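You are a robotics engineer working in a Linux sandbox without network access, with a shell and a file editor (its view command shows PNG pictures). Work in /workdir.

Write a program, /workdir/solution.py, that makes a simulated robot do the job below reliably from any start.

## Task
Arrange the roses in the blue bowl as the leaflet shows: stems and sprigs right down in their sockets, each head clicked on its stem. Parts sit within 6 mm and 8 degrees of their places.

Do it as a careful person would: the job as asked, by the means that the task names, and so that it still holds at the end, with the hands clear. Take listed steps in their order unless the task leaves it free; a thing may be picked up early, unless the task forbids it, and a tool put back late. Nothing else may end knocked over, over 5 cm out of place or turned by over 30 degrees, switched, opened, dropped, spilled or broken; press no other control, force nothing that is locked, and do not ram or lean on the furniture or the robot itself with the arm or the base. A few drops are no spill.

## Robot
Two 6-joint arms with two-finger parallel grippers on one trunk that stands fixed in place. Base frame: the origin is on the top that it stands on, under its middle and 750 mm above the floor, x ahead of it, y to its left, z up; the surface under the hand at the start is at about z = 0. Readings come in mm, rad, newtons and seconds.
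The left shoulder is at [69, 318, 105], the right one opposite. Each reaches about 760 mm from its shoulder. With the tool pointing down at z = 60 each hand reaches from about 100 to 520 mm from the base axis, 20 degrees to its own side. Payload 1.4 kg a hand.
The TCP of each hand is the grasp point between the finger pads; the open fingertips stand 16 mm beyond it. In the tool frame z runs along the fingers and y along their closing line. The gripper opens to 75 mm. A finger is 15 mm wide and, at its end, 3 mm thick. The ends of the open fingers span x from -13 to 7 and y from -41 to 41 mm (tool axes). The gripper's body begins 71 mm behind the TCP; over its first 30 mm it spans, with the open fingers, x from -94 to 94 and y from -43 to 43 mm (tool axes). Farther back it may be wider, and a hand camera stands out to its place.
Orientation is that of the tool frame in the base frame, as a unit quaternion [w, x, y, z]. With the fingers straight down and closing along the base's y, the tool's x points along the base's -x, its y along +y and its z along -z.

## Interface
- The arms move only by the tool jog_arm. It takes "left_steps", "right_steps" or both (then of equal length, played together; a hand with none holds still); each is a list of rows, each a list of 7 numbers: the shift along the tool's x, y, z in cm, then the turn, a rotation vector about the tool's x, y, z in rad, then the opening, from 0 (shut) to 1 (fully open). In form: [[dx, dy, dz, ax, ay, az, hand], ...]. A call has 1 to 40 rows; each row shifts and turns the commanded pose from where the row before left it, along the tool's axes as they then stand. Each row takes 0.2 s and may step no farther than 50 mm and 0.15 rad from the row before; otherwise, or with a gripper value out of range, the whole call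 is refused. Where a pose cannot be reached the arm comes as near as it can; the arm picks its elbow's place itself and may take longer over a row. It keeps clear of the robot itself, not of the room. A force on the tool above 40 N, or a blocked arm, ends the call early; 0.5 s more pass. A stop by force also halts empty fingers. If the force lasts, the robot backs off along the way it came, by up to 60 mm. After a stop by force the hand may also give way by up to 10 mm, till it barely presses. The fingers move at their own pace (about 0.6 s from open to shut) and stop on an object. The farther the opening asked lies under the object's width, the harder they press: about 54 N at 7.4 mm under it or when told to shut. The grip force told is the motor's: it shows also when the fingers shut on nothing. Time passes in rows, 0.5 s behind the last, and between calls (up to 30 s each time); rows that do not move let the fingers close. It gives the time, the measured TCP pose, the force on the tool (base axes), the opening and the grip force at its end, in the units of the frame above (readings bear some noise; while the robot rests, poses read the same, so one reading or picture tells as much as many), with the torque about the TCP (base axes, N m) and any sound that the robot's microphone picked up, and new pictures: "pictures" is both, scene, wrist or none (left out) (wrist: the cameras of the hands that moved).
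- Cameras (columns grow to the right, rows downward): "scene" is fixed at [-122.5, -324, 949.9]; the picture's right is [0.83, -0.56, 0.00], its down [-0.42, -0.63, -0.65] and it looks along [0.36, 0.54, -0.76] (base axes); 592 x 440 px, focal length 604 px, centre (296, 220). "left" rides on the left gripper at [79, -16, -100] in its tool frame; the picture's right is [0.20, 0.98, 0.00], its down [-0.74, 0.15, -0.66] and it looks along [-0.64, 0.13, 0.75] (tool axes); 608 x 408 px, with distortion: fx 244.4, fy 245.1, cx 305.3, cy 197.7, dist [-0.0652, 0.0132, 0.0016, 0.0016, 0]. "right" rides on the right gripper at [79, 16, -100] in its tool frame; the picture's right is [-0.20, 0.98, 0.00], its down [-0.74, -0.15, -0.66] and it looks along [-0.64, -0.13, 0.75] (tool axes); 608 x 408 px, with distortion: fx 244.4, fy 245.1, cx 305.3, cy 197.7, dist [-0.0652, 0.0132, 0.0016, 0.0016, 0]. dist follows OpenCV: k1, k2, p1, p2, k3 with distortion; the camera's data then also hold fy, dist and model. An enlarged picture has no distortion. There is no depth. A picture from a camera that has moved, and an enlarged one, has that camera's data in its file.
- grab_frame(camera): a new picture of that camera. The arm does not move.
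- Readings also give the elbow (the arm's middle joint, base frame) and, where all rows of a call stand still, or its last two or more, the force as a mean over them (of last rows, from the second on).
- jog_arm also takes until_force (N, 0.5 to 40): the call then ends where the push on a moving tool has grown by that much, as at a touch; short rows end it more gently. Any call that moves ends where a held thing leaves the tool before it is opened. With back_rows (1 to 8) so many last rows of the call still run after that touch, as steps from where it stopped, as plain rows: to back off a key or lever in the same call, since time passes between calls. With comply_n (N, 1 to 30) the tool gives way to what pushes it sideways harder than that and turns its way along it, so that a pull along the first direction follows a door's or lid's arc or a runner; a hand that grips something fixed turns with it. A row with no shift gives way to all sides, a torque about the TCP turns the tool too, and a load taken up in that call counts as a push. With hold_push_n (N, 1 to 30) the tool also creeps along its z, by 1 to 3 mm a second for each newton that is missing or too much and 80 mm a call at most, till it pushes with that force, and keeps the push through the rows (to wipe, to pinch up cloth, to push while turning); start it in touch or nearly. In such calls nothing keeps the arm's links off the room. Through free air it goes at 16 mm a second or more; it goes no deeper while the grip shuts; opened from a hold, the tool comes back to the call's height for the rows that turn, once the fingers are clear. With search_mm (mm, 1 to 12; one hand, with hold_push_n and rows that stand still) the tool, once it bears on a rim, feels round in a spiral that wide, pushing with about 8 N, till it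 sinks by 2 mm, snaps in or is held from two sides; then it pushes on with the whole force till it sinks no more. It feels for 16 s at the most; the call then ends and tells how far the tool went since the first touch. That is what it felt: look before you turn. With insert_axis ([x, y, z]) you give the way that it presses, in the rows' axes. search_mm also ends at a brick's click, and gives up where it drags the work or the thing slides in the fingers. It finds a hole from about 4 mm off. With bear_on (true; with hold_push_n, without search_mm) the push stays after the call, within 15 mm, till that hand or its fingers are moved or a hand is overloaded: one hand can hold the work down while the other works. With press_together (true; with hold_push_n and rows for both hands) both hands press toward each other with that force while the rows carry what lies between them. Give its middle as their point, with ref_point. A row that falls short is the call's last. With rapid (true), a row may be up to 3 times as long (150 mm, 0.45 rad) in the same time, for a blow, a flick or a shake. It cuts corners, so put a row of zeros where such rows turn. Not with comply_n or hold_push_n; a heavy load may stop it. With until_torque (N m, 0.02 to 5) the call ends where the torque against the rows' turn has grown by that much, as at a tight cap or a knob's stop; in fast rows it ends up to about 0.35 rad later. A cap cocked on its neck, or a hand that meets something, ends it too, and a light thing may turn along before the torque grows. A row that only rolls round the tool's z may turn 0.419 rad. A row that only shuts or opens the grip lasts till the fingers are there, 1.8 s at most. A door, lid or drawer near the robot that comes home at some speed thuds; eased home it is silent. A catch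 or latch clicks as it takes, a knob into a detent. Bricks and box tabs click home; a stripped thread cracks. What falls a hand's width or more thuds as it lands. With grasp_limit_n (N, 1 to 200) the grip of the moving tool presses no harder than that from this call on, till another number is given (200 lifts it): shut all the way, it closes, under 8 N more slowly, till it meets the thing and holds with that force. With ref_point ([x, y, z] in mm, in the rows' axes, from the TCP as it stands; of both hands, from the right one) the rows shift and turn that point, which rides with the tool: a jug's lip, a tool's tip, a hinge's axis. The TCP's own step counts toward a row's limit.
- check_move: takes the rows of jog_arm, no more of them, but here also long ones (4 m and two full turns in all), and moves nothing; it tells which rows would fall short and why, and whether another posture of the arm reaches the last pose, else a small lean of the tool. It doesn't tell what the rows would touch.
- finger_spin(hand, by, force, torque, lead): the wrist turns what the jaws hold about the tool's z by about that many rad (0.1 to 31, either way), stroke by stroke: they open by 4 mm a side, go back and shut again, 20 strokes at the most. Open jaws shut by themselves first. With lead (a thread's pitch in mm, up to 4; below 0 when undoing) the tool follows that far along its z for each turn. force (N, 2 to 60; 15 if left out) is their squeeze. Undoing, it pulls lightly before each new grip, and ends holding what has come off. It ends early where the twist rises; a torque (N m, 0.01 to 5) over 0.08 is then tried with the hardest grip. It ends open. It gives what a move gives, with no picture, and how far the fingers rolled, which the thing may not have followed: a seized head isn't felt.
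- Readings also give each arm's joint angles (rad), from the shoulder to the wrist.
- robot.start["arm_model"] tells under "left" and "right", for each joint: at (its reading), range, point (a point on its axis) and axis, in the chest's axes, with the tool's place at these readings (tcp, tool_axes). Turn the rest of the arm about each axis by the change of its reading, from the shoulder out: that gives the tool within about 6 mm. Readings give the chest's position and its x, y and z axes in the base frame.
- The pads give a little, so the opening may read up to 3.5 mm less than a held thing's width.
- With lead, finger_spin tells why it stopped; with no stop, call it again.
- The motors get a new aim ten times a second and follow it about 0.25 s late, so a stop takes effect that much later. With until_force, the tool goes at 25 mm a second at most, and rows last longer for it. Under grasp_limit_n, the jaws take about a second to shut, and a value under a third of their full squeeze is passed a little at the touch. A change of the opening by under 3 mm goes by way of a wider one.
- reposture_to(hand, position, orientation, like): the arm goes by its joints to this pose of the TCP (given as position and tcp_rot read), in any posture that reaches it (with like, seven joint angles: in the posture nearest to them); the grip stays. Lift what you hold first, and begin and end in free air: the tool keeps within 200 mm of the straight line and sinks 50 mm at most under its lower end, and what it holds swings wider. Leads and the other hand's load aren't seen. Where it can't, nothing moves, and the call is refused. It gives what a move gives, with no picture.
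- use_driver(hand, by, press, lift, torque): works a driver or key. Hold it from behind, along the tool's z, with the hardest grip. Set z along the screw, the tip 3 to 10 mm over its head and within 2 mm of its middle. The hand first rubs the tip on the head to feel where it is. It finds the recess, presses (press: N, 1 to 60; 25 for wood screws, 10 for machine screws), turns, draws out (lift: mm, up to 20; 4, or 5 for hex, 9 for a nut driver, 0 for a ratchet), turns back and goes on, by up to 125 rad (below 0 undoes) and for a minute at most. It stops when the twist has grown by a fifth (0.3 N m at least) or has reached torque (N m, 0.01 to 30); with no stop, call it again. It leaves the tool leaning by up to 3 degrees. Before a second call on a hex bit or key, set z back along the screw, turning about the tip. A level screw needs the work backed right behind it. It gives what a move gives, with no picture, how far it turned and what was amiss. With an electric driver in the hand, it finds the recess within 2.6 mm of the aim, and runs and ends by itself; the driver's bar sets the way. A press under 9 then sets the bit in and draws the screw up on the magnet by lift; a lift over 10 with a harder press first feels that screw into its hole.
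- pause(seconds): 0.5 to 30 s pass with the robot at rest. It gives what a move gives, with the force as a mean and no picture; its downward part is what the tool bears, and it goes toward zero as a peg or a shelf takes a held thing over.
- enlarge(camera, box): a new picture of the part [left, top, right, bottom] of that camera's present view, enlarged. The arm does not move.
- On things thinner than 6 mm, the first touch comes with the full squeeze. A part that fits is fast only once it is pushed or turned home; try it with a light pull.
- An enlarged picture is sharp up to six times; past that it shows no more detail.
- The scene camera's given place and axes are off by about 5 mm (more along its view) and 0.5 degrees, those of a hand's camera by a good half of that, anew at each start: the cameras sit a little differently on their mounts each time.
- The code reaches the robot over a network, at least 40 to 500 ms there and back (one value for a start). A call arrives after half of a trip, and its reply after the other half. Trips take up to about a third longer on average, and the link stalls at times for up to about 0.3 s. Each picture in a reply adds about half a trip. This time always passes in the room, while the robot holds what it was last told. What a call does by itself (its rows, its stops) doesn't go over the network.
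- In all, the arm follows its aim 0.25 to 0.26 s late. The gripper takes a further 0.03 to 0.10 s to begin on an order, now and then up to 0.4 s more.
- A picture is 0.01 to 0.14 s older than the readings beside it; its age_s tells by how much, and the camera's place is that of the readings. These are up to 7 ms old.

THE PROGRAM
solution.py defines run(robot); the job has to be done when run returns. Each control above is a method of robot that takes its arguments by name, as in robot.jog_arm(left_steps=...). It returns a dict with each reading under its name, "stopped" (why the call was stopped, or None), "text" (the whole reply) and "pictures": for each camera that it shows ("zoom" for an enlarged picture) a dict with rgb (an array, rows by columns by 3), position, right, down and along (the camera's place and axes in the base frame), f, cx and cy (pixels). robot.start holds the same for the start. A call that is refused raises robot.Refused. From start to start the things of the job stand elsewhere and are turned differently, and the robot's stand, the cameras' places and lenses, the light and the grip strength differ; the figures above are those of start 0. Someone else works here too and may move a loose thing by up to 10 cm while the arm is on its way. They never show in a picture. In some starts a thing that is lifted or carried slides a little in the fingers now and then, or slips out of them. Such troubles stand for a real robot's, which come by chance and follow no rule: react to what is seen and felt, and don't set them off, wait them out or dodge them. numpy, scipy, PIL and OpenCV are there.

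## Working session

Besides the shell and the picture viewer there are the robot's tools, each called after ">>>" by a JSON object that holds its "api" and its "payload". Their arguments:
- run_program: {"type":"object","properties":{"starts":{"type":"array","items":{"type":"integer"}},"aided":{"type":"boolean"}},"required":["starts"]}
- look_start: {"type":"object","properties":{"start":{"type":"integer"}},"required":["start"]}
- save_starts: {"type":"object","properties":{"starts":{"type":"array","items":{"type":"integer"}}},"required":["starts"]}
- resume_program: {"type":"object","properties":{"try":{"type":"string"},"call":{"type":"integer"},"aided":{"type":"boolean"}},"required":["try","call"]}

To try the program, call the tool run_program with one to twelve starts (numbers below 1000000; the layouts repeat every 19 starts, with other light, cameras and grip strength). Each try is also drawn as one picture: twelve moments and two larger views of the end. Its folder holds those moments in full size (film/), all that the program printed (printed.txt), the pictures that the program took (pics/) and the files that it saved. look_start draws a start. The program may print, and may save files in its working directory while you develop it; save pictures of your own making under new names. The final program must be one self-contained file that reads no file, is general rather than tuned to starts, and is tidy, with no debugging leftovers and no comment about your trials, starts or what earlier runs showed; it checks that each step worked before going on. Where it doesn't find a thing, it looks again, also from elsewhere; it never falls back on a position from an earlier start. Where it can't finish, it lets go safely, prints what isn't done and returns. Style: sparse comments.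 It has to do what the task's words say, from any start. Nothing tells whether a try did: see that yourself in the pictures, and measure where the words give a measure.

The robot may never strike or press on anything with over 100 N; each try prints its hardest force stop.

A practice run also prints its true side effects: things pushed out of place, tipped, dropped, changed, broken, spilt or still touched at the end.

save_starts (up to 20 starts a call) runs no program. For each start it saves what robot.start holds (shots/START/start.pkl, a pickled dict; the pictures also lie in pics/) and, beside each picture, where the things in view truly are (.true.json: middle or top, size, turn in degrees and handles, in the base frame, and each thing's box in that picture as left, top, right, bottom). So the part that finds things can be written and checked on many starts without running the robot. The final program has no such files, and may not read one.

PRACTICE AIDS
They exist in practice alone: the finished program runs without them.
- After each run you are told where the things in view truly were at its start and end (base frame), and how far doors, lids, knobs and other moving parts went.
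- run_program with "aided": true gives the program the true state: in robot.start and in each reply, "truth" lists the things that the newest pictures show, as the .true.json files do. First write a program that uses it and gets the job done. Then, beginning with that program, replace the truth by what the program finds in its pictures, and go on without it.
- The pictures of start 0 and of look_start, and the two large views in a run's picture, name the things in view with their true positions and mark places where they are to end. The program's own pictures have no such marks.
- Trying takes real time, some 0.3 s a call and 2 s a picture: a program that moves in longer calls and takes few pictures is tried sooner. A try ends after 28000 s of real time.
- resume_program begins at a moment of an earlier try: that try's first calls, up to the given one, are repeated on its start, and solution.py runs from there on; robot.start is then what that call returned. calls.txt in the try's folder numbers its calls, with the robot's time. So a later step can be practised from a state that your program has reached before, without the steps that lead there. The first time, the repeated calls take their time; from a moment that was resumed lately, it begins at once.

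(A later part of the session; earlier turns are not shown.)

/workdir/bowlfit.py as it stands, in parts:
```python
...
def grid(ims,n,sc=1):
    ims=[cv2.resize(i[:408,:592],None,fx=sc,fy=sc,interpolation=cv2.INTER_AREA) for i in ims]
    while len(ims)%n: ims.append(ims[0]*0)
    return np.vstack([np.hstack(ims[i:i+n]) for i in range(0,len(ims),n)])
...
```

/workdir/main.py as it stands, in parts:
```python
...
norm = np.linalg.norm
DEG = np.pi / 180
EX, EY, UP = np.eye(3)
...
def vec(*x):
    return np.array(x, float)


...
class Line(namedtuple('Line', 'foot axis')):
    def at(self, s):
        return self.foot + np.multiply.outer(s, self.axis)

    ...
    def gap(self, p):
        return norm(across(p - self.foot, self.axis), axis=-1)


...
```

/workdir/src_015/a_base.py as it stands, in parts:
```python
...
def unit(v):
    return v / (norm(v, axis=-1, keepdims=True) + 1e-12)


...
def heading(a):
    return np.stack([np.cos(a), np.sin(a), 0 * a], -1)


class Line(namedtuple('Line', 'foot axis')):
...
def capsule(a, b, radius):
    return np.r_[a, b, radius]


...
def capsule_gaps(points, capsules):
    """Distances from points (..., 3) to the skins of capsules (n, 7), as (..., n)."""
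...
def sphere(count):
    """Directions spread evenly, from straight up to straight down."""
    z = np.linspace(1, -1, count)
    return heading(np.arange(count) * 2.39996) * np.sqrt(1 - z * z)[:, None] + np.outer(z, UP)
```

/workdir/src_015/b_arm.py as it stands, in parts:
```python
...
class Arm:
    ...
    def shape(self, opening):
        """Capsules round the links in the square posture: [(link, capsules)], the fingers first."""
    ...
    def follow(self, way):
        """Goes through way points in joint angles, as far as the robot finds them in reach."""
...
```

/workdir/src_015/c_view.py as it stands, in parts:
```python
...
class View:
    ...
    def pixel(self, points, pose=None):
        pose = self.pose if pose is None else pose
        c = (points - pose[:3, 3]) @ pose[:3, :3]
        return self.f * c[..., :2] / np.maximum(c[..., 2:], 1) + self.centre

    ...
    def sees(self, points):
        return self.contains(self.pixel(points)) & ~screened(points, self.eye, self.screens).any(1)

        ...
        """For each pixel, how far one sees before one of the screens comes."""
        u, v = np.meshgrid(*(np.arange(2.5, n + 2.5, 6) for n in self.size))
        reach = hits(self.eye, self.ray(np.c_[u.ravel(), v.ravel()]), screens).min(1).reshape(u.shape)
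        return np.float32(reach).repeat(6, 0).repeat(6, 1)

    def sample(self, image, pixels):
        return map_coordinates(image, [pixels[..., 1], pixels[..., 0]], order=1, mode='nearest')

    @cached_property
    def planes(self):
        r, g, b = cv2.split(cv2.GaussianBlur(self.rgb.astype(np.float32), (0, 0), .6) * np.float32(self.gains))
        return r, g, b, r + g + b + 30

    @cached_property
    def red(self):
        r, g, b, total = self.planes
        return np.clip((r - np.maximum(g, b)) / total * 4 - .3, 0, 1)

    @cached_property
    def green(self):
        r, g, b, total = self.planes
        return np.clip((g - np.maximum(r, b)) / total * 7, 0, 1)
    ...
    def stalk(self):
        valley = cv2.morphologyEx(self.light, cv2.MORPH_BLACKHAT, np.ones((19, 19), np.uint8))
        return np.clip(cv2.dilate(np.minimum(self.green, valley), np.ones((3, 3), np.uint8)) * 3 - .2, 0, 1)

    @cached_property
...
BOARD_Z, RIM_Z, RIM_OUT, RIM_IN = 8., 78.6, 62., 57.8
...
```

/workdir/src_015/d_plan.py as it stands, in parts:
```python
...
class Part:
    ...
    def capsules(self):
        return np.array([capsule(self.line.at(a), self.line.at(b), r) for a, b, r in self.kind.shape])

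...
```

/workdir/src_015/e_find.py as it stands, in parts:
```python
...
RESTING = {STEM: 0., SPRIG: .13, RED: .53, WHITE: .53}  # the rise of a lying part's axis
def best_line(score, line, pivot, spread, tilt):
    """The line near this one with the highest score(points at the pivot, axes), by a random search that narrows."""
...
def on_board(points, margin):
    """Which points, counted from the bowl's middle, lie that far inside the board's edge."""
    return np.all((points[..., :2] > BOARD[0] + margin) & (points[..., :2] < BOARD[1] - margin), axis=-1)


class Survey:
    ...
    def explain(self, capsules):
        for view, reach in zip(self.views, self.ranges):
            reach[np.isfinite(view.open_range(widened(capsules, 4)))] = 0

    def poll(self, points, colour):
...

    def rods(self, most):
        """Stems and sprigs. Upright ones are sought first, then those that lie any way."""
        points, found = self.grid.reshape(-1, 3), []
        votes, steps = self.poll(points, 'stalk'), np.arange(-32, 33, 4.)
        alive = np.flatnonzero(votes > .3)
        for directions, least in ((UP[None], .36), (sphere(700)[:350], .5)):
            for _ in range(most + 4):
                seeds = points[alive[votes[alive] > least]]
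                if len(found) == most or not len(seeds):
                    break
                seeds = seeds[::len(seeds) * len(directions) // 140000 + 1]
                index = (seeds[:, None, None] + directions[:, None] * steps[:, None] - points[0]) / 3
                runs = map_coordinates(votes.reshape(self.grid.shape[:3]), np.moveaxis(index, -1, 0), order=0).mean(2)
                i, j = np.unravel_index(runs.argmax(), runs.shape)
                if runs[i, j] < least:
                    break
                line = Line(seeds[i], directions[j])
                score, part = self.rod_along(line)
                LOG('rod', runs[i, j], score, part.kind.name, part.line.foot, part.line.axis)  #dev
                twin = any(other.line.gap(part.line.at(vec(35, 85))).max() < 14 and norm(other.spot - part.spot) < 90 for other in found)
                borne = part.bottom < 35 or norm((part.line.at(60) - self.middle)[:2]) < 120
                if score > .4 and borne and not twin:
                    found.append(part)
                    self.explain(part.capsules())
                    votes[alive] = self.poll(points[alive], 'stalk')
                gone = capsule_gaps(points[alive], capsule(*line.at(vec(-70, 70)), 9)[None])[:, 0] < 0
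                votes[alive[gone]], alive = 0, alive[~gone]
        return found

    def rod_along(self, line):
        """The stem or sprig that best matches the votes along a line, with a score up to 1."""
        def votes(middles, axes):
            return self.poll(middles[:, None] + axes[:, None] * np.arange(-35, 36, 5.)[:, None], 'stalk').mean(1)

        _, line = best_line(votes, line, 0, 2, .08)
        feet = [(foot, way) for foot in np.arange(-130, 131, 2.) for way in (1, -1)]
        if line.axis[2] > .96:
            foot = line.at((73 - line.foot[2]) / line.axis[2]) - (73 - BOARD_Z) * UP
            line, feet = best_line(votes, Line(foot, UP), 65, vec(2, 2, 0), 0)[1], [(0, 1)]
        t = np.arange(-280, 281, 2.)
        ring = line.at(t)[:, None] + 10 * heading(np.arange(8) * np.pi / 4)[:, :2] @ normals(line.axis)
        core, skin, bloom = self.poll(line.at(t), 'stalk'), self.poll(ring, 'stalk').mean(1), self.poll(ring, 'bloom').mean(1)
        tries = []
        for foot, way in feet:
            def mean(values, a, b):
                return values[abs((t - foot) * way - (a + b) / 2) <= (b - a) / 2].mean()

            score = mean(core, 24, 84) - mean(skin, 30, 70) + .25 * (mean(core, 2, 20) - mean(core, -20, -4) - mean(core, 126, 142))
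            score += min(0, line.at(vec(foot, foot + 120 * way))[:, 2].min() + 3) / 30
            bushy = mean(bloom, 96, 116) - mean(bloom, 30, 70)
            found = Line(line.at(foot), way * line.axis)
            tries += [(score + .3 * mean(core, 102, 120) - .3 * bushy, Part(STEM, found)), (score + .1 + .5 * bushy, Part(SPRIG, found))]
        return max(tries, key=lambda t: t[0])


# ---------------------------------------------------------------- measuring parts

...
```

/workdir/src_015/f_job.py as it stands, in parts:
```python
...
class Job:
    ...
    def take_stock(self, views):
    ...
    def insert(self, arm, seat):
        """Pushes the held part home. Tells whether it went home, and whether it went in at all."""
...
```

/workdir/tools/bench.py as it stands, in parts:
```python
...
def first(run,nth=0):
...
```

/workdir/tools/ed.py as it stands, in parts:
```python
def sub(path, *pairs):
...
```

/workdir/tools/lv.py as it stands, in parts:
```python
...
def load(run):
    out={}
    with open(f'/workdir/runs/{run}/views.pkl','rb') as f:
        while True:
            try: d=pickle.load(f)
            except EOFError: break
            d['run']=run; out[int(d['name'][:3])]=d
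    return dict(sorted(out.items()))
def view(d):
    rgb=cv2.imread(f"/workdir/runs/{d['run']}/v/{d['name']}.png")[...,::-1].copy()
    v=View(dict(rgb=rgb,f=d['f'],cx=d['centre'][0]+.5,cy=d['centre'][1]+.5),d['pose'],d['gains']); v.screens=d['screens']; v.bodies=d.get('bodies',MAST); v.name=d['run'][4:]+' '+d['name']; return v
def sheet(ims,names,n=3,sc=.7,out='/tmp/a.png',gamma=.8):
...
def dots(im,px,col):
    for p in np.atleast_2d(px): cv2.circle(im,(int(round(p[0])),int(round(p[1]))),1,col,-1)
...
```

View /tmp/a.png

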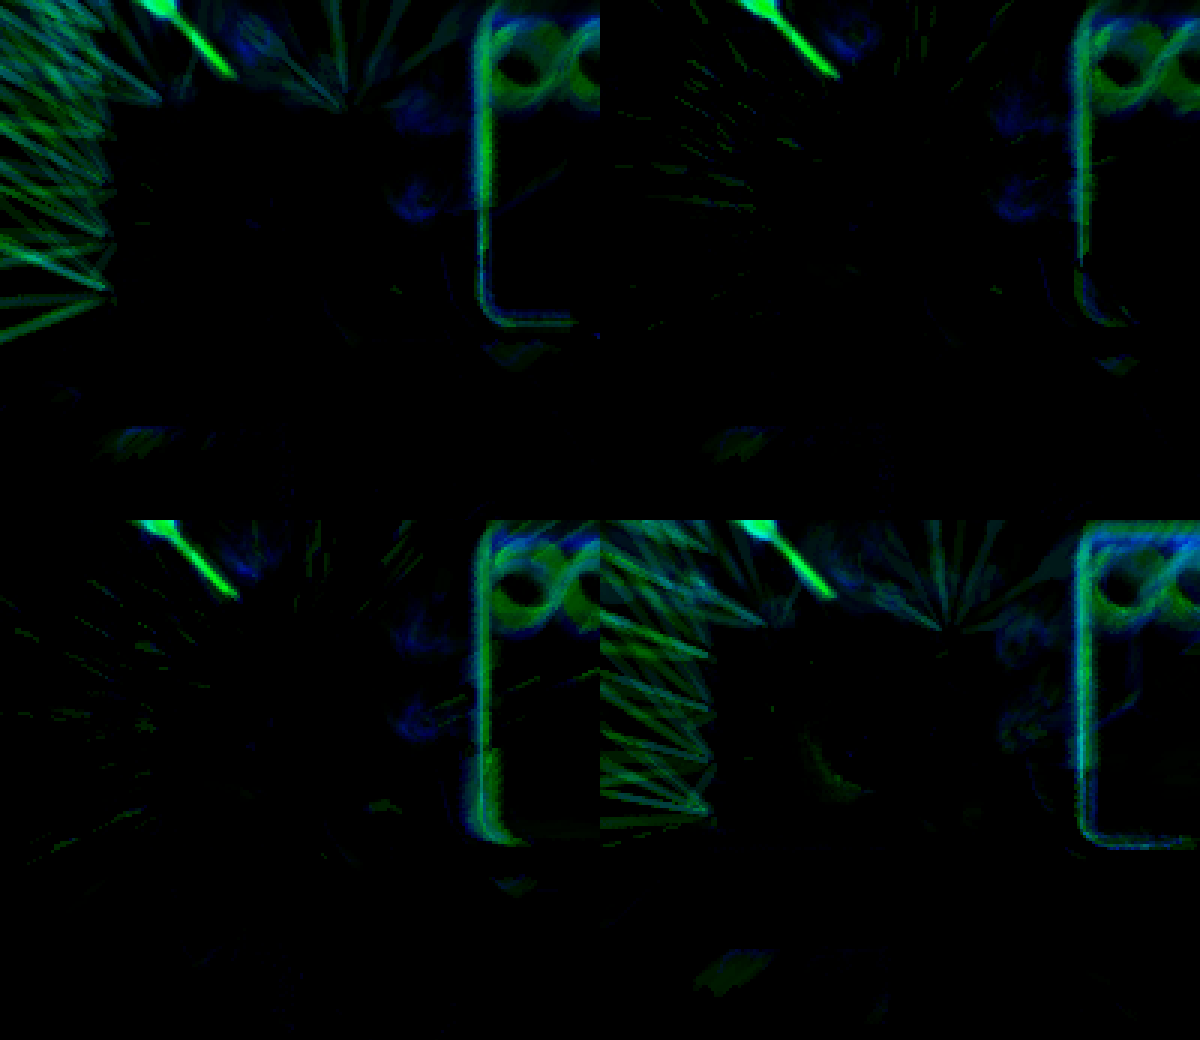

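```bash
cd /workdir && python3 - <<'E'
import sys; sys.path.insert(0,'tools')
from ed import sub
sub('src/c_view.py',
 """        valley = cv2.morphologyEx(self.light, cv2.MORPH_BLACKHAT, np.ones((19, 19), np.uint8))
        return np.clip(cv2.dilate(np.minimum(self.green, valley), np.ones((3, 3), np.uint8)) * 3 - .2, 0, 1)
""", """        valley = cv2.morphologyEx(self.light, cv2.MORPH_BLACKHAT, np.ones((19, 19), np.uint8))
        return np.clip(cv2.dilate(np.minimum(self.green - .4 * self.blue, valley), np.ones((3, 3), np.uint8)) * 3 - .2, 0, 1)
""")
sub('src/e_find.py', ("    def rods(self, most):", "    def rod_along"), '''    def rods(self, most):
        """Stems and sprigs. Upright ones are sought first, then those that lie flat, then those that lean."""
        points, found = self.grid.reshape(-1, 3), []
        votes, steps = self.poll(points, 'stalk'), np.arange(-32, 33, 4.)
        alive = np.flatnonzero(votes > .3)
        for directions, top, least in ((UP[None], 140, .37), (heading(np.arange(36) * 5 * DEG), 24, .55), (sphere(700)[:350], 140, .55)):
            untried = points[:, 2] < top
            for _ in range(most + 4):
                seeds = points[alive[votes[alive] * untried[alive] > least]]
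                if len(found) == most or not len(seeds):
                    break
                seeds = seeds[::len(seeds) * len(directions) // 140000 + 1]
                index = (seeds[:, None, None] + directions[:, None] * steps[:, None] - points[0]) / 3
                runs = map_coordinates((votes * untried).reshape(self.grid.shape[:3]), np.moveaxis(index, -1, 0), order=0).mean(2)
                i, j = np.unravel_index(runs.argmax(), runs.shape)
                if runs[i, j] < least:
                    break
                line = Line(seeds[i], directions[j])
                score, part = self.rod_along(line)
                LOG('rod', runs[i, j], score, part.kind.name, part.line.foot, part.line.axis)  #dev
                twin = any(other.line.gap(part.line.at(vec(35, 85))).max() < 14 and norm(other.spot - part.spot) < 90 for other in found)
                borne = part.bottom < 35 or norm((part.line.at(60) - self.middle)[:2]) < 120
                if score > least + .05 and borne and not twin:
                    found.append(part)
                    self.explain(part.capsules())
                    votes[alive] = self.poll(points[alive], 'stalk')
                untried[alive] &= capsule_gaps(points[alive], capsule(*line.at(vec(-70, 70)), 9)[None])[:, 0] > 0
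        return found

''', "best_line(votes, line, 0, 2, .08)", "best_line(votes, line, 0, 2, vec(.08, .08, .08 if line.axis[2] else .03))")
E
./build.sh; cat > /tmp/b2.py <<'E'
import sys; sys.path.insert(0,'/workdir/tools')
from bench import *
main.STOCK=lambda j:None
main.LOG=lambda *a: print('   ',*[round(float(x),2) if isinstance(x,(float,np.floating)) else x for x in a]) if a[0]=='rod' and a[5][2]<.99 else None
for a in sys.argv[1:]:
    run,n=a.split(':'); j,vs=first(run,int(n)); j.misses=[np.zeros(3)]*2; t=time.process_time(); j.take_stock(vs)
    print(a,'%.0fs'%(time.process_time()-t),[(p.kind.name[:3],p.line.foot.round(),p.line.axis.round(2)) for p in j.loose if not p.upright],len(j.loose),len(j.placed))
E
(python3 /tmp/b2.py 015_start65:0 015_start65:1 015_start65:2 015_start65:3 > /tmp/o1 & python3 /tmp/b2.py 015_start65:4 015_start65:6 015_start65:9 013_start46:0 >/tmp/o2; wait); cut -c1-250 /tmp/o1 /tmp/o2
```

```text
    rod 0.57 0.23 stem [511.96 288.86 108.95] [ 0.17  0.32 -0.93]
    rod 0.56 0.19 stem [504.04 298.25 106.07] [ 0.31  0.29 -0.91]
    rod 0.56 0.27 stem [535.22 309.67 119.15] [-0.25 -0.14 -0.96]
    rod 0.51 0.25 stem [512.97 283.46 103.62] [ 0.23  0.44 -0.87]
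    rod 0.44 0.28 sprig [525.19 300.72 111.92] [ 0.17  0.32 -0.93]
    rod 0.87 0.93 sprig [473.99 264.    14.2 ] [ 0.75  0.66 -0.01]
    rod 0.62 0.59 stem [429.89   2.89  11.1 ] [-1.    0.04  0.03]
    rod 0.58 0.52 stem [428.4   -2.43   5.55] [-1.    0.06  0.06]
    rod 0.6 0.59 stem [431.75  -5.11   2.56] [-0.98  0.15  0.16]
    rod 0.57 0.51 stem [527.07  -2.75   2.92] [-0.98  0.12  0.17]
    rod 0.57 0.77 sprig [548.89 364.02   4.37] [-0.39 -0.73  0.56]
015_start65:0 15s [('spr', array([474., 264.,  14.]), array([ 0.75,  0.66, -0.01])), ('spr', array([549., 364.,   4.]), array([-0.39, -0.73,  0.56])), ('red', array([305., 478.,  11.]), array([0.85, 0.06, 0.52])), ('whi', array([117., 338.,   7.]), a
    rod 0.64 0.25 stem [513.06 284.13 112.82] [ 0.09  0.28 -0.96]
    rod 0.63 0.29 stem [518.65 284.   106.13] [ 0.16  0.4  -0.9 ]
    rod 0.59 0.23 stem [512.05 291.42 105.9 ] [ 0.28  0.34 -0.9 ]
    rod 0.52 0.36 sprig [497.01 292.02  -3.11] [ 0.28 -0.03  0.96]
    rod 0.49 0.23 stem [517.73 294.98 110.72] [ 0.18  0.3  -0.94]
    rod 0.44 0.22 stem [521.07 308.41 112.25] [ 0.18  0.23 -0.96]
    rod 0.9 1.15 sprig [472.49 262.28  13.58] [0.73 0.68 0.04]
    rod 0.58 0.56 stem [440.12  -4.     2.56] [-1.    0.02  0.02]
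015_start65:1 10s [('spr', array([472., 262.,  14.]), array([0.73, 0.68, 0.04]))] 7 8
    rod 0.57 0.21 stem [514.85 286.21 107.72] [ 0.19  0.36 -0.91]
    rod 0.55 0.26 stem [511.63 292.91  99.98] [ 0.29  0.42 -0.86]
    rod 0.54 0.24 stem [511.22 280.19 108.01] [ 0.15  0.36 -0.92]
    rod 0.53 0.31 stem [495.92 282.92  -2.84] [0.29 0.2  0.94]
    rod 0.47 0.23 sprig [504.91 289.58 113.33] [ 0.33  0.34 -0.88]
    rod 0.87 1.12 sprig [472.23 262.8   12.6 ] [0.75 0.66 0.05]
015_start65:2 12s [('spr', array([472., 263.,  13.]), array([0.75, 0.66, 0.05])), ('whi', array([ 71., 271.,   7.]), array([0.55, 0.63, 0.55]))] 8 8
    rod 0.57 0.22 stem [516.41 297.18 108.85] [ 0.2   0.29 -0.94]
    rod 0.54 0.26 stem [511.04 282.63 115.14] [ 0.13  0.28 -0.95]
    rod 0.54 0.23 stem [543.01 302.7  119.73] [-0.31 -0.07 -0.95]
    rod 0.53 0.43 sprig [495.8  291.76  -2.72] [ 0.27 -0.13  0.95]
    rod 0.51 0.26 sprig [515.23 299.75 108.63] [ 0.26  0.3  -0.92]
    rod 0.62 0.82 sprig [469.72 264.02  22.86] [0.74 0.67 0.04]
    rod 0.6 0.52 stem [535.07  -6.56  -0.56] [-1.    0.01 -0.01]
    rod 0.57 0.59 sprig [416.54  -2.8    5.07] [-1.   -0.01 -0.04]
    rod 0.6 0.59 sprig [495.08 285.74  -3.08] [-0.46 -0.65  0.6 ]
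    rod 0.55 0.57 stem [422.22  -3.72  -2.74] [ 1.   -0.01  0.06]
    rod 0.55 0.6 sprig [416.37  -2.58   5.46] [-1.   -0.02 -0.05]
015_start65:3 10s [('spr', array([470., 264.,  23.]), array([0.74, 0.67, 0.04])), ('whi', array([ 69., 278.,  11.]), array([0.68, 0.54, 0.49]))] 9 8
    rod 0.53 0.24 sprig [519.04 290.   104.39] [ 0.21  0.42 -0.88]
    rod 0.52 0.19 stem [518.57 291.26 108.29] [ 0.17  0.35 -0.92]
    rod 0.46 0.32 sprig [520.93 301.45 105.58] [ 0.24  0.36 -0.9 ]
    rod 0.84 1.09 sprig [474.09 262.12  12.26] [0.72 0.69 0.05]
015_start65:4 12s [('spr', array([474., 262.,  12.]), array([0.72, 0.69, 0.05]))] 7 8
    rod 0.59 0.22 stem [518.68 293.74 108.7 ] [ 0.16  0.33 -0.93]
    rod 0.57 0.23 stem [512.49 283.11 107.33] [ 0.16  0.37 -0.92]
    rod 0.55 0.21 stem [524.83 318.77  -2.63] [-0.11 -0.3   0.95]
    rod 0.55 0.23 stem [513.21 288.38 102.87] [ 0.25  0.41 -0.88]
    rod 0.49 0.22 stem [544.21 339.34  -1.86] [-0.24 -0.2   0.95]
    rod 0.46 0.44 sprig [489.51 283.53  -3.64] [0.36 0.04 0.93]
    rod 0.57 0.59 stem [227.35   6.55  18.58] [ 1.    0.01 -0.04]
    rod 0.57 0.6 sprig [471.92 264.58  29.17] [ 0.73  0.68 -0.05]
    rod 0.76 0.47 sprig [486.32 288.86  73.33] [ 0.63  0.47 -0.62]
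    rod 0.63 0.78 sprig [508.95 268.32  76.77] [ 0.47  0.59 -0.66]
    rod 0.59 0.59 stem [223.41  11.89  25.62] [ 0.95 -0.2  -0.24]
015_start65:6 12s [('spr', array([509., 268.,  77.]), array([ 0.47,  0.59, -0.66])), ('whi', array([ 73., 232.,   8.]), array([0.55, 0.69, 0.47]))] 9 8
    rod 0.56 0.53 sprig [471.95 260.13  11.67] [ 0.67  0.74 -0.11]
    rod 0.81 0.93 sprig [489.95 281.67  -0.75] [-0.5  -0.67  0.55]
    rod 0.6 0.69 stem [534.22 148.58  96.99] [-0.58 -0.56  0.59]
015_start65:9 4s [('spr', array([490., 282.,  -1.]), array([-0.5 , -0.67,  0.55]))] 1 14
    rod 0.61 0.28 stem [504.85 285.62 108.71] [ 0.26  0.27 -0.93]
    rod 0.6 0.27 stem [507.83 278.34 104.13] [ 0.28  0.38 -0.88]
    rod 0.56 0.26 sprig [512.87 278.72 109.21] [ 0.25  0.38 -0.89]
    rod 0.48 0.34 stem [497.3  274.46  -3.67] [0.27 0.14 0.95]
    rod 0.91 0.95 sprig [471.17 249.13  13.54] [ 0.74  0.67 -0.01]
    rod 0.65 0.68 stem [287.28  -7.54  19.27] [ 1.    0.02 -0.02]
    rod 0.64 0.76 stem [523.47  -6.25  18.23] [-1.   -0.    0.02]
    rod 0.59 0.77 stem [523.54  -6.41  18.29] [-1.    0.    0.01]
013_start46:0 15s [('spr', array([471., 249.,  14.]), array([ 0.74,  0.67, -0.01])), ('ste', array([287.,  -8.,  19.]), array([ 1.  ,  0.02, -0.02]))] 16 0
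```

```bash
cd /workdir && python3 - <<'E'
import sys; sys.path.insert(0,'tools')
from ed import sub
sub('src/c_view.py',
 ("        valley = cv2.morphologyEx(self.light", "    @cached_property\n    def bloom"),
 """        r, g, b, total = self.planes
        valley = cv2.morphologyEx(self.light, cv2.MORPH_BLACKHAT, np.ones((19, 19), np.uint8))
        teal = cv2.dilate(cv2.blur(np.minimum(g, b) - r - abs(g - b) / 2, (5, 5)) / total, np.ones((9, 9), np.uint8))
        return np.clip(cv2.dilate(np.minimum(self.green, valley), np.ones((3, 3), np.uint8)) * 3 - .2 - 20 * np.maximum(teal - .025, 0), 0, 1)

""")
sub('src/e_find.py', ("    def rod_along(self, line):", "        t = np.arange(-280"), '''    def follow(self, line, spread, tilt, steps=np.arange(-35, 36, 5.), weights=1):
        """The line near this one with the most votes at the steps along it."""
        def votes(middles, axes):
            return (self.poll(middles[:, None] + axes[:, None] * (steps - steps.mean())[:, None], 'stalk') * weights).mean(1)

        return best_line(votes, line, steps.mean(), spread, tilt)[1]

    def rod_along(self, line):
        """The stem or sprig that best matches the votes along a line, with a score up to 1."""
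        flat, feet = line.axis[2] == 0, product(np.arange(-130, 131, 2.), (1, -1))
        if line.axis[2] == 1:
            line, feet = self.follow(Line(np.r_[line.foot[:2], BOARD_Z], UP), vec(2, 2, 0), 0, np.arange(30, 101, 5.)), [(0, 1)]
        else:
            line = self.follow(line, 2, vec(.08, .08, .03 if flat else .08))
''', """        return max(tries, key=lambda t: t[0])


# ---------------------------------------------------------------- measuring""", """        score, part = max(tries, key=lambda t: t[0])
        return score, self.laid(part) if flat else part

    def laid(self, part):
        \"\"\"The rod as it rests on the board or the table.\"\"\"
        kind, (foot, axis), steps = part.kind, part.line, np.arange(-14, 88, 4.)
        floor = BOARD_Z * on_board(part.line.at(50) - self.middle, 0)
        line = Line(np.r_[foot[:2], floor + kind.radius], unit(unit(axis * [1, 1, 0]) + RESTING[kind] * UP))
        return Part(kind, self.follow(line, vec(3, 3, 0), vec(.04, .04, 0), steps, np.sign(steps)))


# ---------------------------------------------------------------- measuring""")
E
./build.sh; (python3 /tmp/b2.py 015_start65:0 015_start65:1 015_start65:2 015_start65:3 > /tmp/o1 & python3 /tmp/b2.py 015_start65:4 015_start65:6 015_start65:9 013_start46:0 >/tmp/o2; wait); cut -c1-250 /tmp/o1 /tmp/o2
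```

```text
    rod 0.85 0.81 sprig [470.76 260.65  10.04] [0.72 0.68 0.13]
015_start65:0 14s [('spr', array([471., 261.,  10.]), array([0.72, 0.68, 0.13])), ('red', array([305., 478.,  11.]), array([0.85, 0.06, 0.52])), ('whi', array([117., 338.,   7.]), array([-0.65,  0.55,  0.53])), ('whi', array([ 67., 283.,   8.]), arra
    rod 0.9 1.15 sprig [471.02 258.86  10.15] [0.69 0.71 0.13]
    rod 0.59 0.61 sprig [549.65 334.19  -3.35] [-0.47 -0.58  0.66]
015_start65:1 12s [('spr', array([471., 259.,  10.]), array([0.69, 0.71, 0.13])), ('spr', array([550., 334.,  -3.]), array([-0.47, -0.58,  0.66]))] 8 8
    rod 0.86 1.03 sprig [469.77 260.13  10.37] [0.74 0.66 0.13]
015_start65:2 11s [('spr', array([470., 260.,  10.]), array([0.74, 0.66, 0.13])), ('whi', array([ 71., 271.,   7.]), array([0.55, 0.63, 0.55]))] 8 8
    rod 0.86 1.16 sprig [469.88 260.52  10.13] [0.74 0.66 0.13]
015_start65:3 10s [('spr', array([470., 261.,  10.]), array([0.74, 0.66, 0.13])), ('whi', array([ 69., 278.,  11.]), array([0.68, 0.54, 0.49]))] 8 8
    rod 0.84 1.1 sprig [472.51 259.88  10.06] [0.71 0.69 0.13]
015_start65:4 13s [('spr', array([473., 260.,  10.]), array([0.71, 0.69, 0.13]))] 7 8
    rod 0.86 1.08 sprig [470.72 260.03  10.27] [0.73 0.67 0.13]
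015_start65:6 11s [('spr', array([471., 260.,  10.]), array([0.73, 0.67, 0.13])), ('whi', array([ 73., 232.,   8.]), array([0.55, 0.69, 0.47]))] 8 8
    rod 0.56 0.55 sprig [469.77 261.36  10.07] [0.75 0.65 0.13]
    rod 0.82 0.9 sprig [485.98 278.22   4.17] [-0.5  -0.68  0.54]
    rod 0.6 0.69 stem [534.22 148.58  96.99] [-0.58 -0.56  0.59]
015_start65:9 4s [('spr', array([486., 278.,   4.]), array([-0.5 , -0.68,  0.54]))] 1 14
    rod 0.91 0.92 sprig [468.69 247.97  10.16] [0.74 0.66 0.13]
013_start46:0 13s [('spr', array([469., 248.,  10.]), array([0.74, 0.66, 0.13]))] 15 0
```

```bash
cd /workdir && for s in 48 63 49 50; do echo == $s; grep -B4 -A1 TROUBLE runs/015_start$s/out.txt | cut -c1-200; grep stock runs/015_start$s/out.txt | cut -c1-420; done; grep -A12 "put down" runs/015_start63/out.txt | cut -c1-160; grep -B6 "put down" runs/015_start63/out.txt | cut -c1-160
```

```text
== 48
[151 237s cpu44] stands stem 1 2 2
[151 237s cpu44] lean [3, 3] [-0.94  3.85 -0.85]
[151 237s cpu44] seated stem 1
[151 237s cpu47] plan stem [447.37 351.59   8.  ] 0.17 left 52.00 5
[157 255s cpu48] TROUBLE the stem is not where it was
[210 322s cpu59] stands sprig 6 2 10
[62 76s cpu26] stock 15 ste [236 350   8]; ste [499 350   8]; ste [394 351   8]; spr [417 113   8]; ste [447 352   8]; spr [424 287   8]; ste [290 351   8]; ste [342 351   8]; spr [494 280   8]; red [144  82   2]; red [491  41  10]; red [490 125  10]; whi [325  42  10]; whi [405  42  13]; whi [488 207  10]
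[210 322s cpu73] stock 14 spr [418 114   8]; spr [422 286   8]; ste [449 352   8]; ste [287 348   8]; ste [342 350   8]; spr [495 282   8]; spr [512 -37  -3][-0.96  0.23  0.18]; red [145  82   2]; red [491 125   9]; red [492  42   9]; whi [324  41  11]; whi [406  43  11]; whi [488 209   9]; whi [109 245   8][-0.83 -0.05  0.55]
== 63
[396 624s cpu81] seated red head 2
[396 624s cpu82] plan red head [54.56 73.96  1.97] 0.38 left 44.00 1
[398 629s cpu82] route left [23.34 28.66] 14 3
[401 638s cpu83] sight -0.01 [-7.86 -3.6   0.  ]
[401 638s cpu83] TROUBLE the red head is not where it was
[403 639s cpu83] route left [ 30.84 111.76] 12 2
[63 74s cpu26] stock 15 ste [334 396   8]; ste [435 394   8]; ste [385 397   8]; spr [358 336   8]; ste [280 396   8]; ste [228 395   8]; ste [176 394   8]; spr [431 328   8]; spr [355 162   8]; red [55 74  2]; red [429  87   9]; red [429 171  10]; whi [264  89   8]; whi [345  88  11]; whi [427 254  11]
[459 737s cpu105] stock 5 red [107  -6   5][-0.45  0.71  0.54]; whi [263  88  10]; whi [345  89  10]; whi [-1 -4 14][ 0.85 -0.09  0.52]; whi [427 254  10]
== 49
[482 899s cpu108] push 8 0.00 0.00 reached 8.0 [-1.03 -0.66  0.68] [1.8 0.8 2.2] 46.60  
[483 901s cpu108] push 9 3 0 reached 10.2 [-1.26  0.52  0.14] [2.1 1.2 3.3] 46.60   snap
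[488 905s cpu108] stands white head 3 2 0.62
[488 905s cpu108] seated white head 3
[488 905s cpu108] TROUBLE no white head is within reach
[495 918s cpu109] route left [47.38 31.03] 27 2
[63 84s cpu26] stock 15 ste [245 354   8]; ste [506 350   8]; spr [422 118   8]; ste [401 352   8]; ste [454 352   8]; spr [431 289   8]; ste [297 351   8]; spr [500 284   8]; ste [349 352   8]; red [253  93  10]; red [497 127  10]; red [497  44   9]; whi [330  45  10]; whi [410  61  11]; whi [ 88 258  17][-0.02  0.86  0.5 ]
[539 996s cpu132] stock 1 whi [498 211   8]
== 50
[414 782s cpu92] plan red head [158.28 216.58   1.01] 0.07 left 44.00 1
[416 788s cpu93] route left [20.02  5.23] 34 3
[419 797s cpu93] sight 0.81 [-3.44  4.02  0.  ]
[420 797s cpu93] check left left hand would fall short: row 3, 4, 5, 6 (row 3: the arm would meet the robot's body; short by 10.0 mm and 0.0 rad; another posture of the arm reaches the last pose) [ 0.
[420 797s cpu93] TROUBLE the left arm cannot get there
[422 800s cpu95] route left [  5.22 119.38] 77 3
[65 87s cpu28] stock 15 ste [218 350   8]; ste [374 348   8]; spr [400 113   8]; ste [477 346   8]; ste [270 349   8]; ste [427 349   8]; spr [404 286   8]; ste [323 349   8]; spr [474 277   8]; red [158 217   1]; red [473  40  10]; red [472 123  10]; whi [306  39  10]; whi [388  40  12]; whi [470 205   9]
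[474 889s cpu122] stock 4 red [159 217   1]; whi [306  40  11]; whi [389  40  11]; whi [471 206   8]
[467 766s cpu108] put down Line(foot=array([394.25, 109.55,  17.69]), axis=array([0.34, 0.78, 0.53])) 0 0.29
[467 766s cpu109] route left [15.1 34.6] 36 2
[472 779s cpu109] settle left 1 [ 0.59  1.79 -2.14]
[475 784s cpu110] plan red head [394.25 109.55  17.69] 0.03 left 60.00 1
[475 784s cpu111] route left [22.91 27.66] 32 3
[480 796s cpu111] sight 0.79 [-0.74 -2.05  0.  ]
[483 801s cpu111] grip 46.50
[484 803s cpu111] stage 1 left 10.12 3.22
[486 808s cpu112] route left [36.37 21.02] 20 2
[489 817s cpu112]   sight 0 [(1, 0.18), (7, 0.24), (0, 0.25)] [(81, -1.13), (111, -1.26), (122, 0.73)]
[490 817s cpu112]   sight 1 [(1, 8.78), (7, 8.68), (0, 0.0)] [(78, -0.17), (111, -0.33), (122, 0.74)]
[490 817s cpu112] align [10.65  2.12  0.85] slant 10.6 height 20.2 [-4.33  0.16  7.41] [-0.77 -0.07 -0.64] 0.43
[493 821s cpu112]   sight 0 [(1, 1.19), (7, 0.92), (0, 0.48)] [(78, 0.46), (111, 0.45), (122, -0.95)]
[459 737s cpu105] stock 5 red [107  -6   5][-0.45  0.71  0.54]; whi [263  88  10]; whi [345  89  10]; whi [-1 -4 14][ 0.85 -0.09  0.52]; whi [427 254  10]
[459 737s cpu106] plan red head [106.5   -6.29   5.04] 0.00 left 60.00 1
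[459 737s cpu106] route left [113.64   7.41] 31 2
[462 757s cpu107] sight 0.81 [0.4  2.53 0.  ]
[465 762s cpu107] settle left 1 [ 0.8  -0.32  2.18]
[466 764s cpu107] grip 46.80
[467 766s cpu108] put down Line(foot=array([394.25, 109.55,  17.69]), axis=array([0.34, 0.78, 0.53])) 0 0.29
```

```bash
cd /workdir && grep " head " runs/015_start49/out.txt | grep -v "stands\|plan\|seated\|TROUBLE" | head -9 | cut -c1-170; ls runs/015_start48/v | grep pre | head -5; ls runs/015_start63/v | grep pre | sed -n 10,15p; cat tools/lv.py
```

```text
[63 84s cpu21] head red head [503.   127.25  32.  ] 0.72 [496.77 126.73   9.76] 0.60 [0.07 0.   1.  ]
[63 84s cpu22] head red head [254.    94.25  32.  ] 0.88 [253.25  92.9    9.62] 0.74 [-0.01 -0.04  1.  ]
[63 84s cpu22] head red head [503.    43.25  32.  ] 0.68 [496.72  43.59   9.41] 0.55 [0.02 0.02 1.  ]
[63 84s cpu23] head red head [326.   442.25  32.  ] 0.28 [319.33 455.86   3.62] 0.34 [0.85 0.05 0.53]
[63 84s cpu24] head white head [332.    46.25  32.  ] 0.68 [330.18  45.36   9.64] 0.55 [-0.11 -0.05  0.99]
[63 84s cpu24] head white head [416.    58.25  32.  ] 0.60 [409.58  61.18  10.56] 0.52 [-0.72  0.47  0.51]
[63 84s cpu25] head white head [506.   211.25  32.  ] 0.44 [495.99 210.     9.08] 0.40 [-0.76 -0.37  0.54]
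[63 84s cpu26] head white head [446.   448.25  32.  ] 0.12 [438.95 463.84   0.06] 0.11 [-0.04  0.85  0.52]
[63 84s cpu26] head white head [113.   274.25  32.  ] 0.19 [ 95.92 279.58  -1.78] 0.52 [-0.02  0.86  0.5 ]
026_pre_l.png
033_pre_l.png
041_pre_l.png
049_pre_l.png
073_pre_l.png
101_pre_l.png
108_pre_l.png
115_pre_l.png
140_pre_l.png
141_pre_l.png
148_pre_l.png
import sys; sys.path.insert(0,'/workdir')
import pickle,cv2,numpy as np,main,harness
from main import *
main.LOG=lambda *a:None
Kind.__new__.__defaults__=(None,)
def load(run):
    out={}
    with open(f'/workdir/runs/{run}/views.pkl','rb') as f:
        while True:
            try: d=pickle.load(f)
            except EOFError: break
            d['run']=run; out[int(d['name'][:3])]=d
    return dict(sorted(out.items()))
def view(d):
    rgb=cv2.imread(f"/workdir/runs/{d['run']}/v/{d['name']}.png")[...,::-1].copy()
    v=View(dict(rgb=rgb,f=d['f'],cx=d['centre'][0]+.5,cy=d['centre'][1]+.5),d['pose'],d['gains']); v.screens=d['screens']; v.bodies=d.get('bodies',MAST); v.name=d['run'][4:]+' '+d['name']; return v
def sheet(ims,names,n=3,sc=.7,out='/tmp/a.png',gamma=.8):
    o=[]
    for r,k in zip(ims,names):
        im=np.zeros((410,608,3),np.uint8)
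        if r.ndim==2: r=np.dstack([np.clip(r*255,0,255).astype(np.uint8)]*3)
        if not k.endswith('_s'): r=r[::-1,::-1]
        r=(255*(r[:410,:608,::-1]/255.)**gamma).astype(np.uint8); im[:r.shape[0],:r.shape[1]]=r
        im=cv2.resize(im,None,fx=sc,fy=sc,interpolation=cv2.INTER_AREA); cv2.putText(im,k,(5,15),0,.5,(0,255,255),1); o.append(im)
    while len(o)%n: o.append(o[0]*0)
    cv2.imwrite(out,np.vstack([np.hstack(o[i:i+n]) for i in range(0,len(o),n)]))
def dots(im,px,col):
    for p in np.atleast_2d(px): cv2.circle(im,(int(round(p[0])),int(round(p[1]))),1,col,-1)
if __name__=='__main__':
    n,sc=int(sys.argv[1]),float(sys.argv[2]); vs=[]
    for a in sys.argv[3:]:
        if 'start' in a: D=load(a)
        elif a.isdigit(): vs.append(view(D[int(a)]))
        else: vs+=[view(d) for d in D.values() if a in d['name']]
    sheet([v.rgb for v in vs],[v.name for v in vs],n,sc)
```

```bash
cd /workdir && cat > /tmp/b3.py <<'E'
import sys; sys.path.insert(0,'/workdir/tools')
from bench import *
D=load('015_start48'); d=D[49]; v=view(d); im=v.rgb.copy()
for p in d['loose']: dots(im,v.pixel(p.line.at(np.arange(0,122,6.))),(255,0,255))
D2=load('015_start63'); d2=D2[115]; v2=view(d2); im2=v2.rgb.copy()
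for p in d2['loose']: dots(im2,v2.pixel(p.spot+24*sphere(40)),(255,0,255))
j,vs=first('015_start49'); P=vec(96,280,25)
sel=[v for v in vs if v.sees(P[None])[0]][:4]; ims=[]
for w in sel:
    i=w.rgb.copy(); dots(i,w.pixel(vec(88,258,17)+28*vec(-.02,.86,.5)+24*sphere(30)),(255,0,255)); ims.append(i)
sheet([im,im2]+ims,[v.name,v2.name]+[w.name for w in sel],3,.8)
E
python3 /tmp/b3.py
```

```text
(no output)
```

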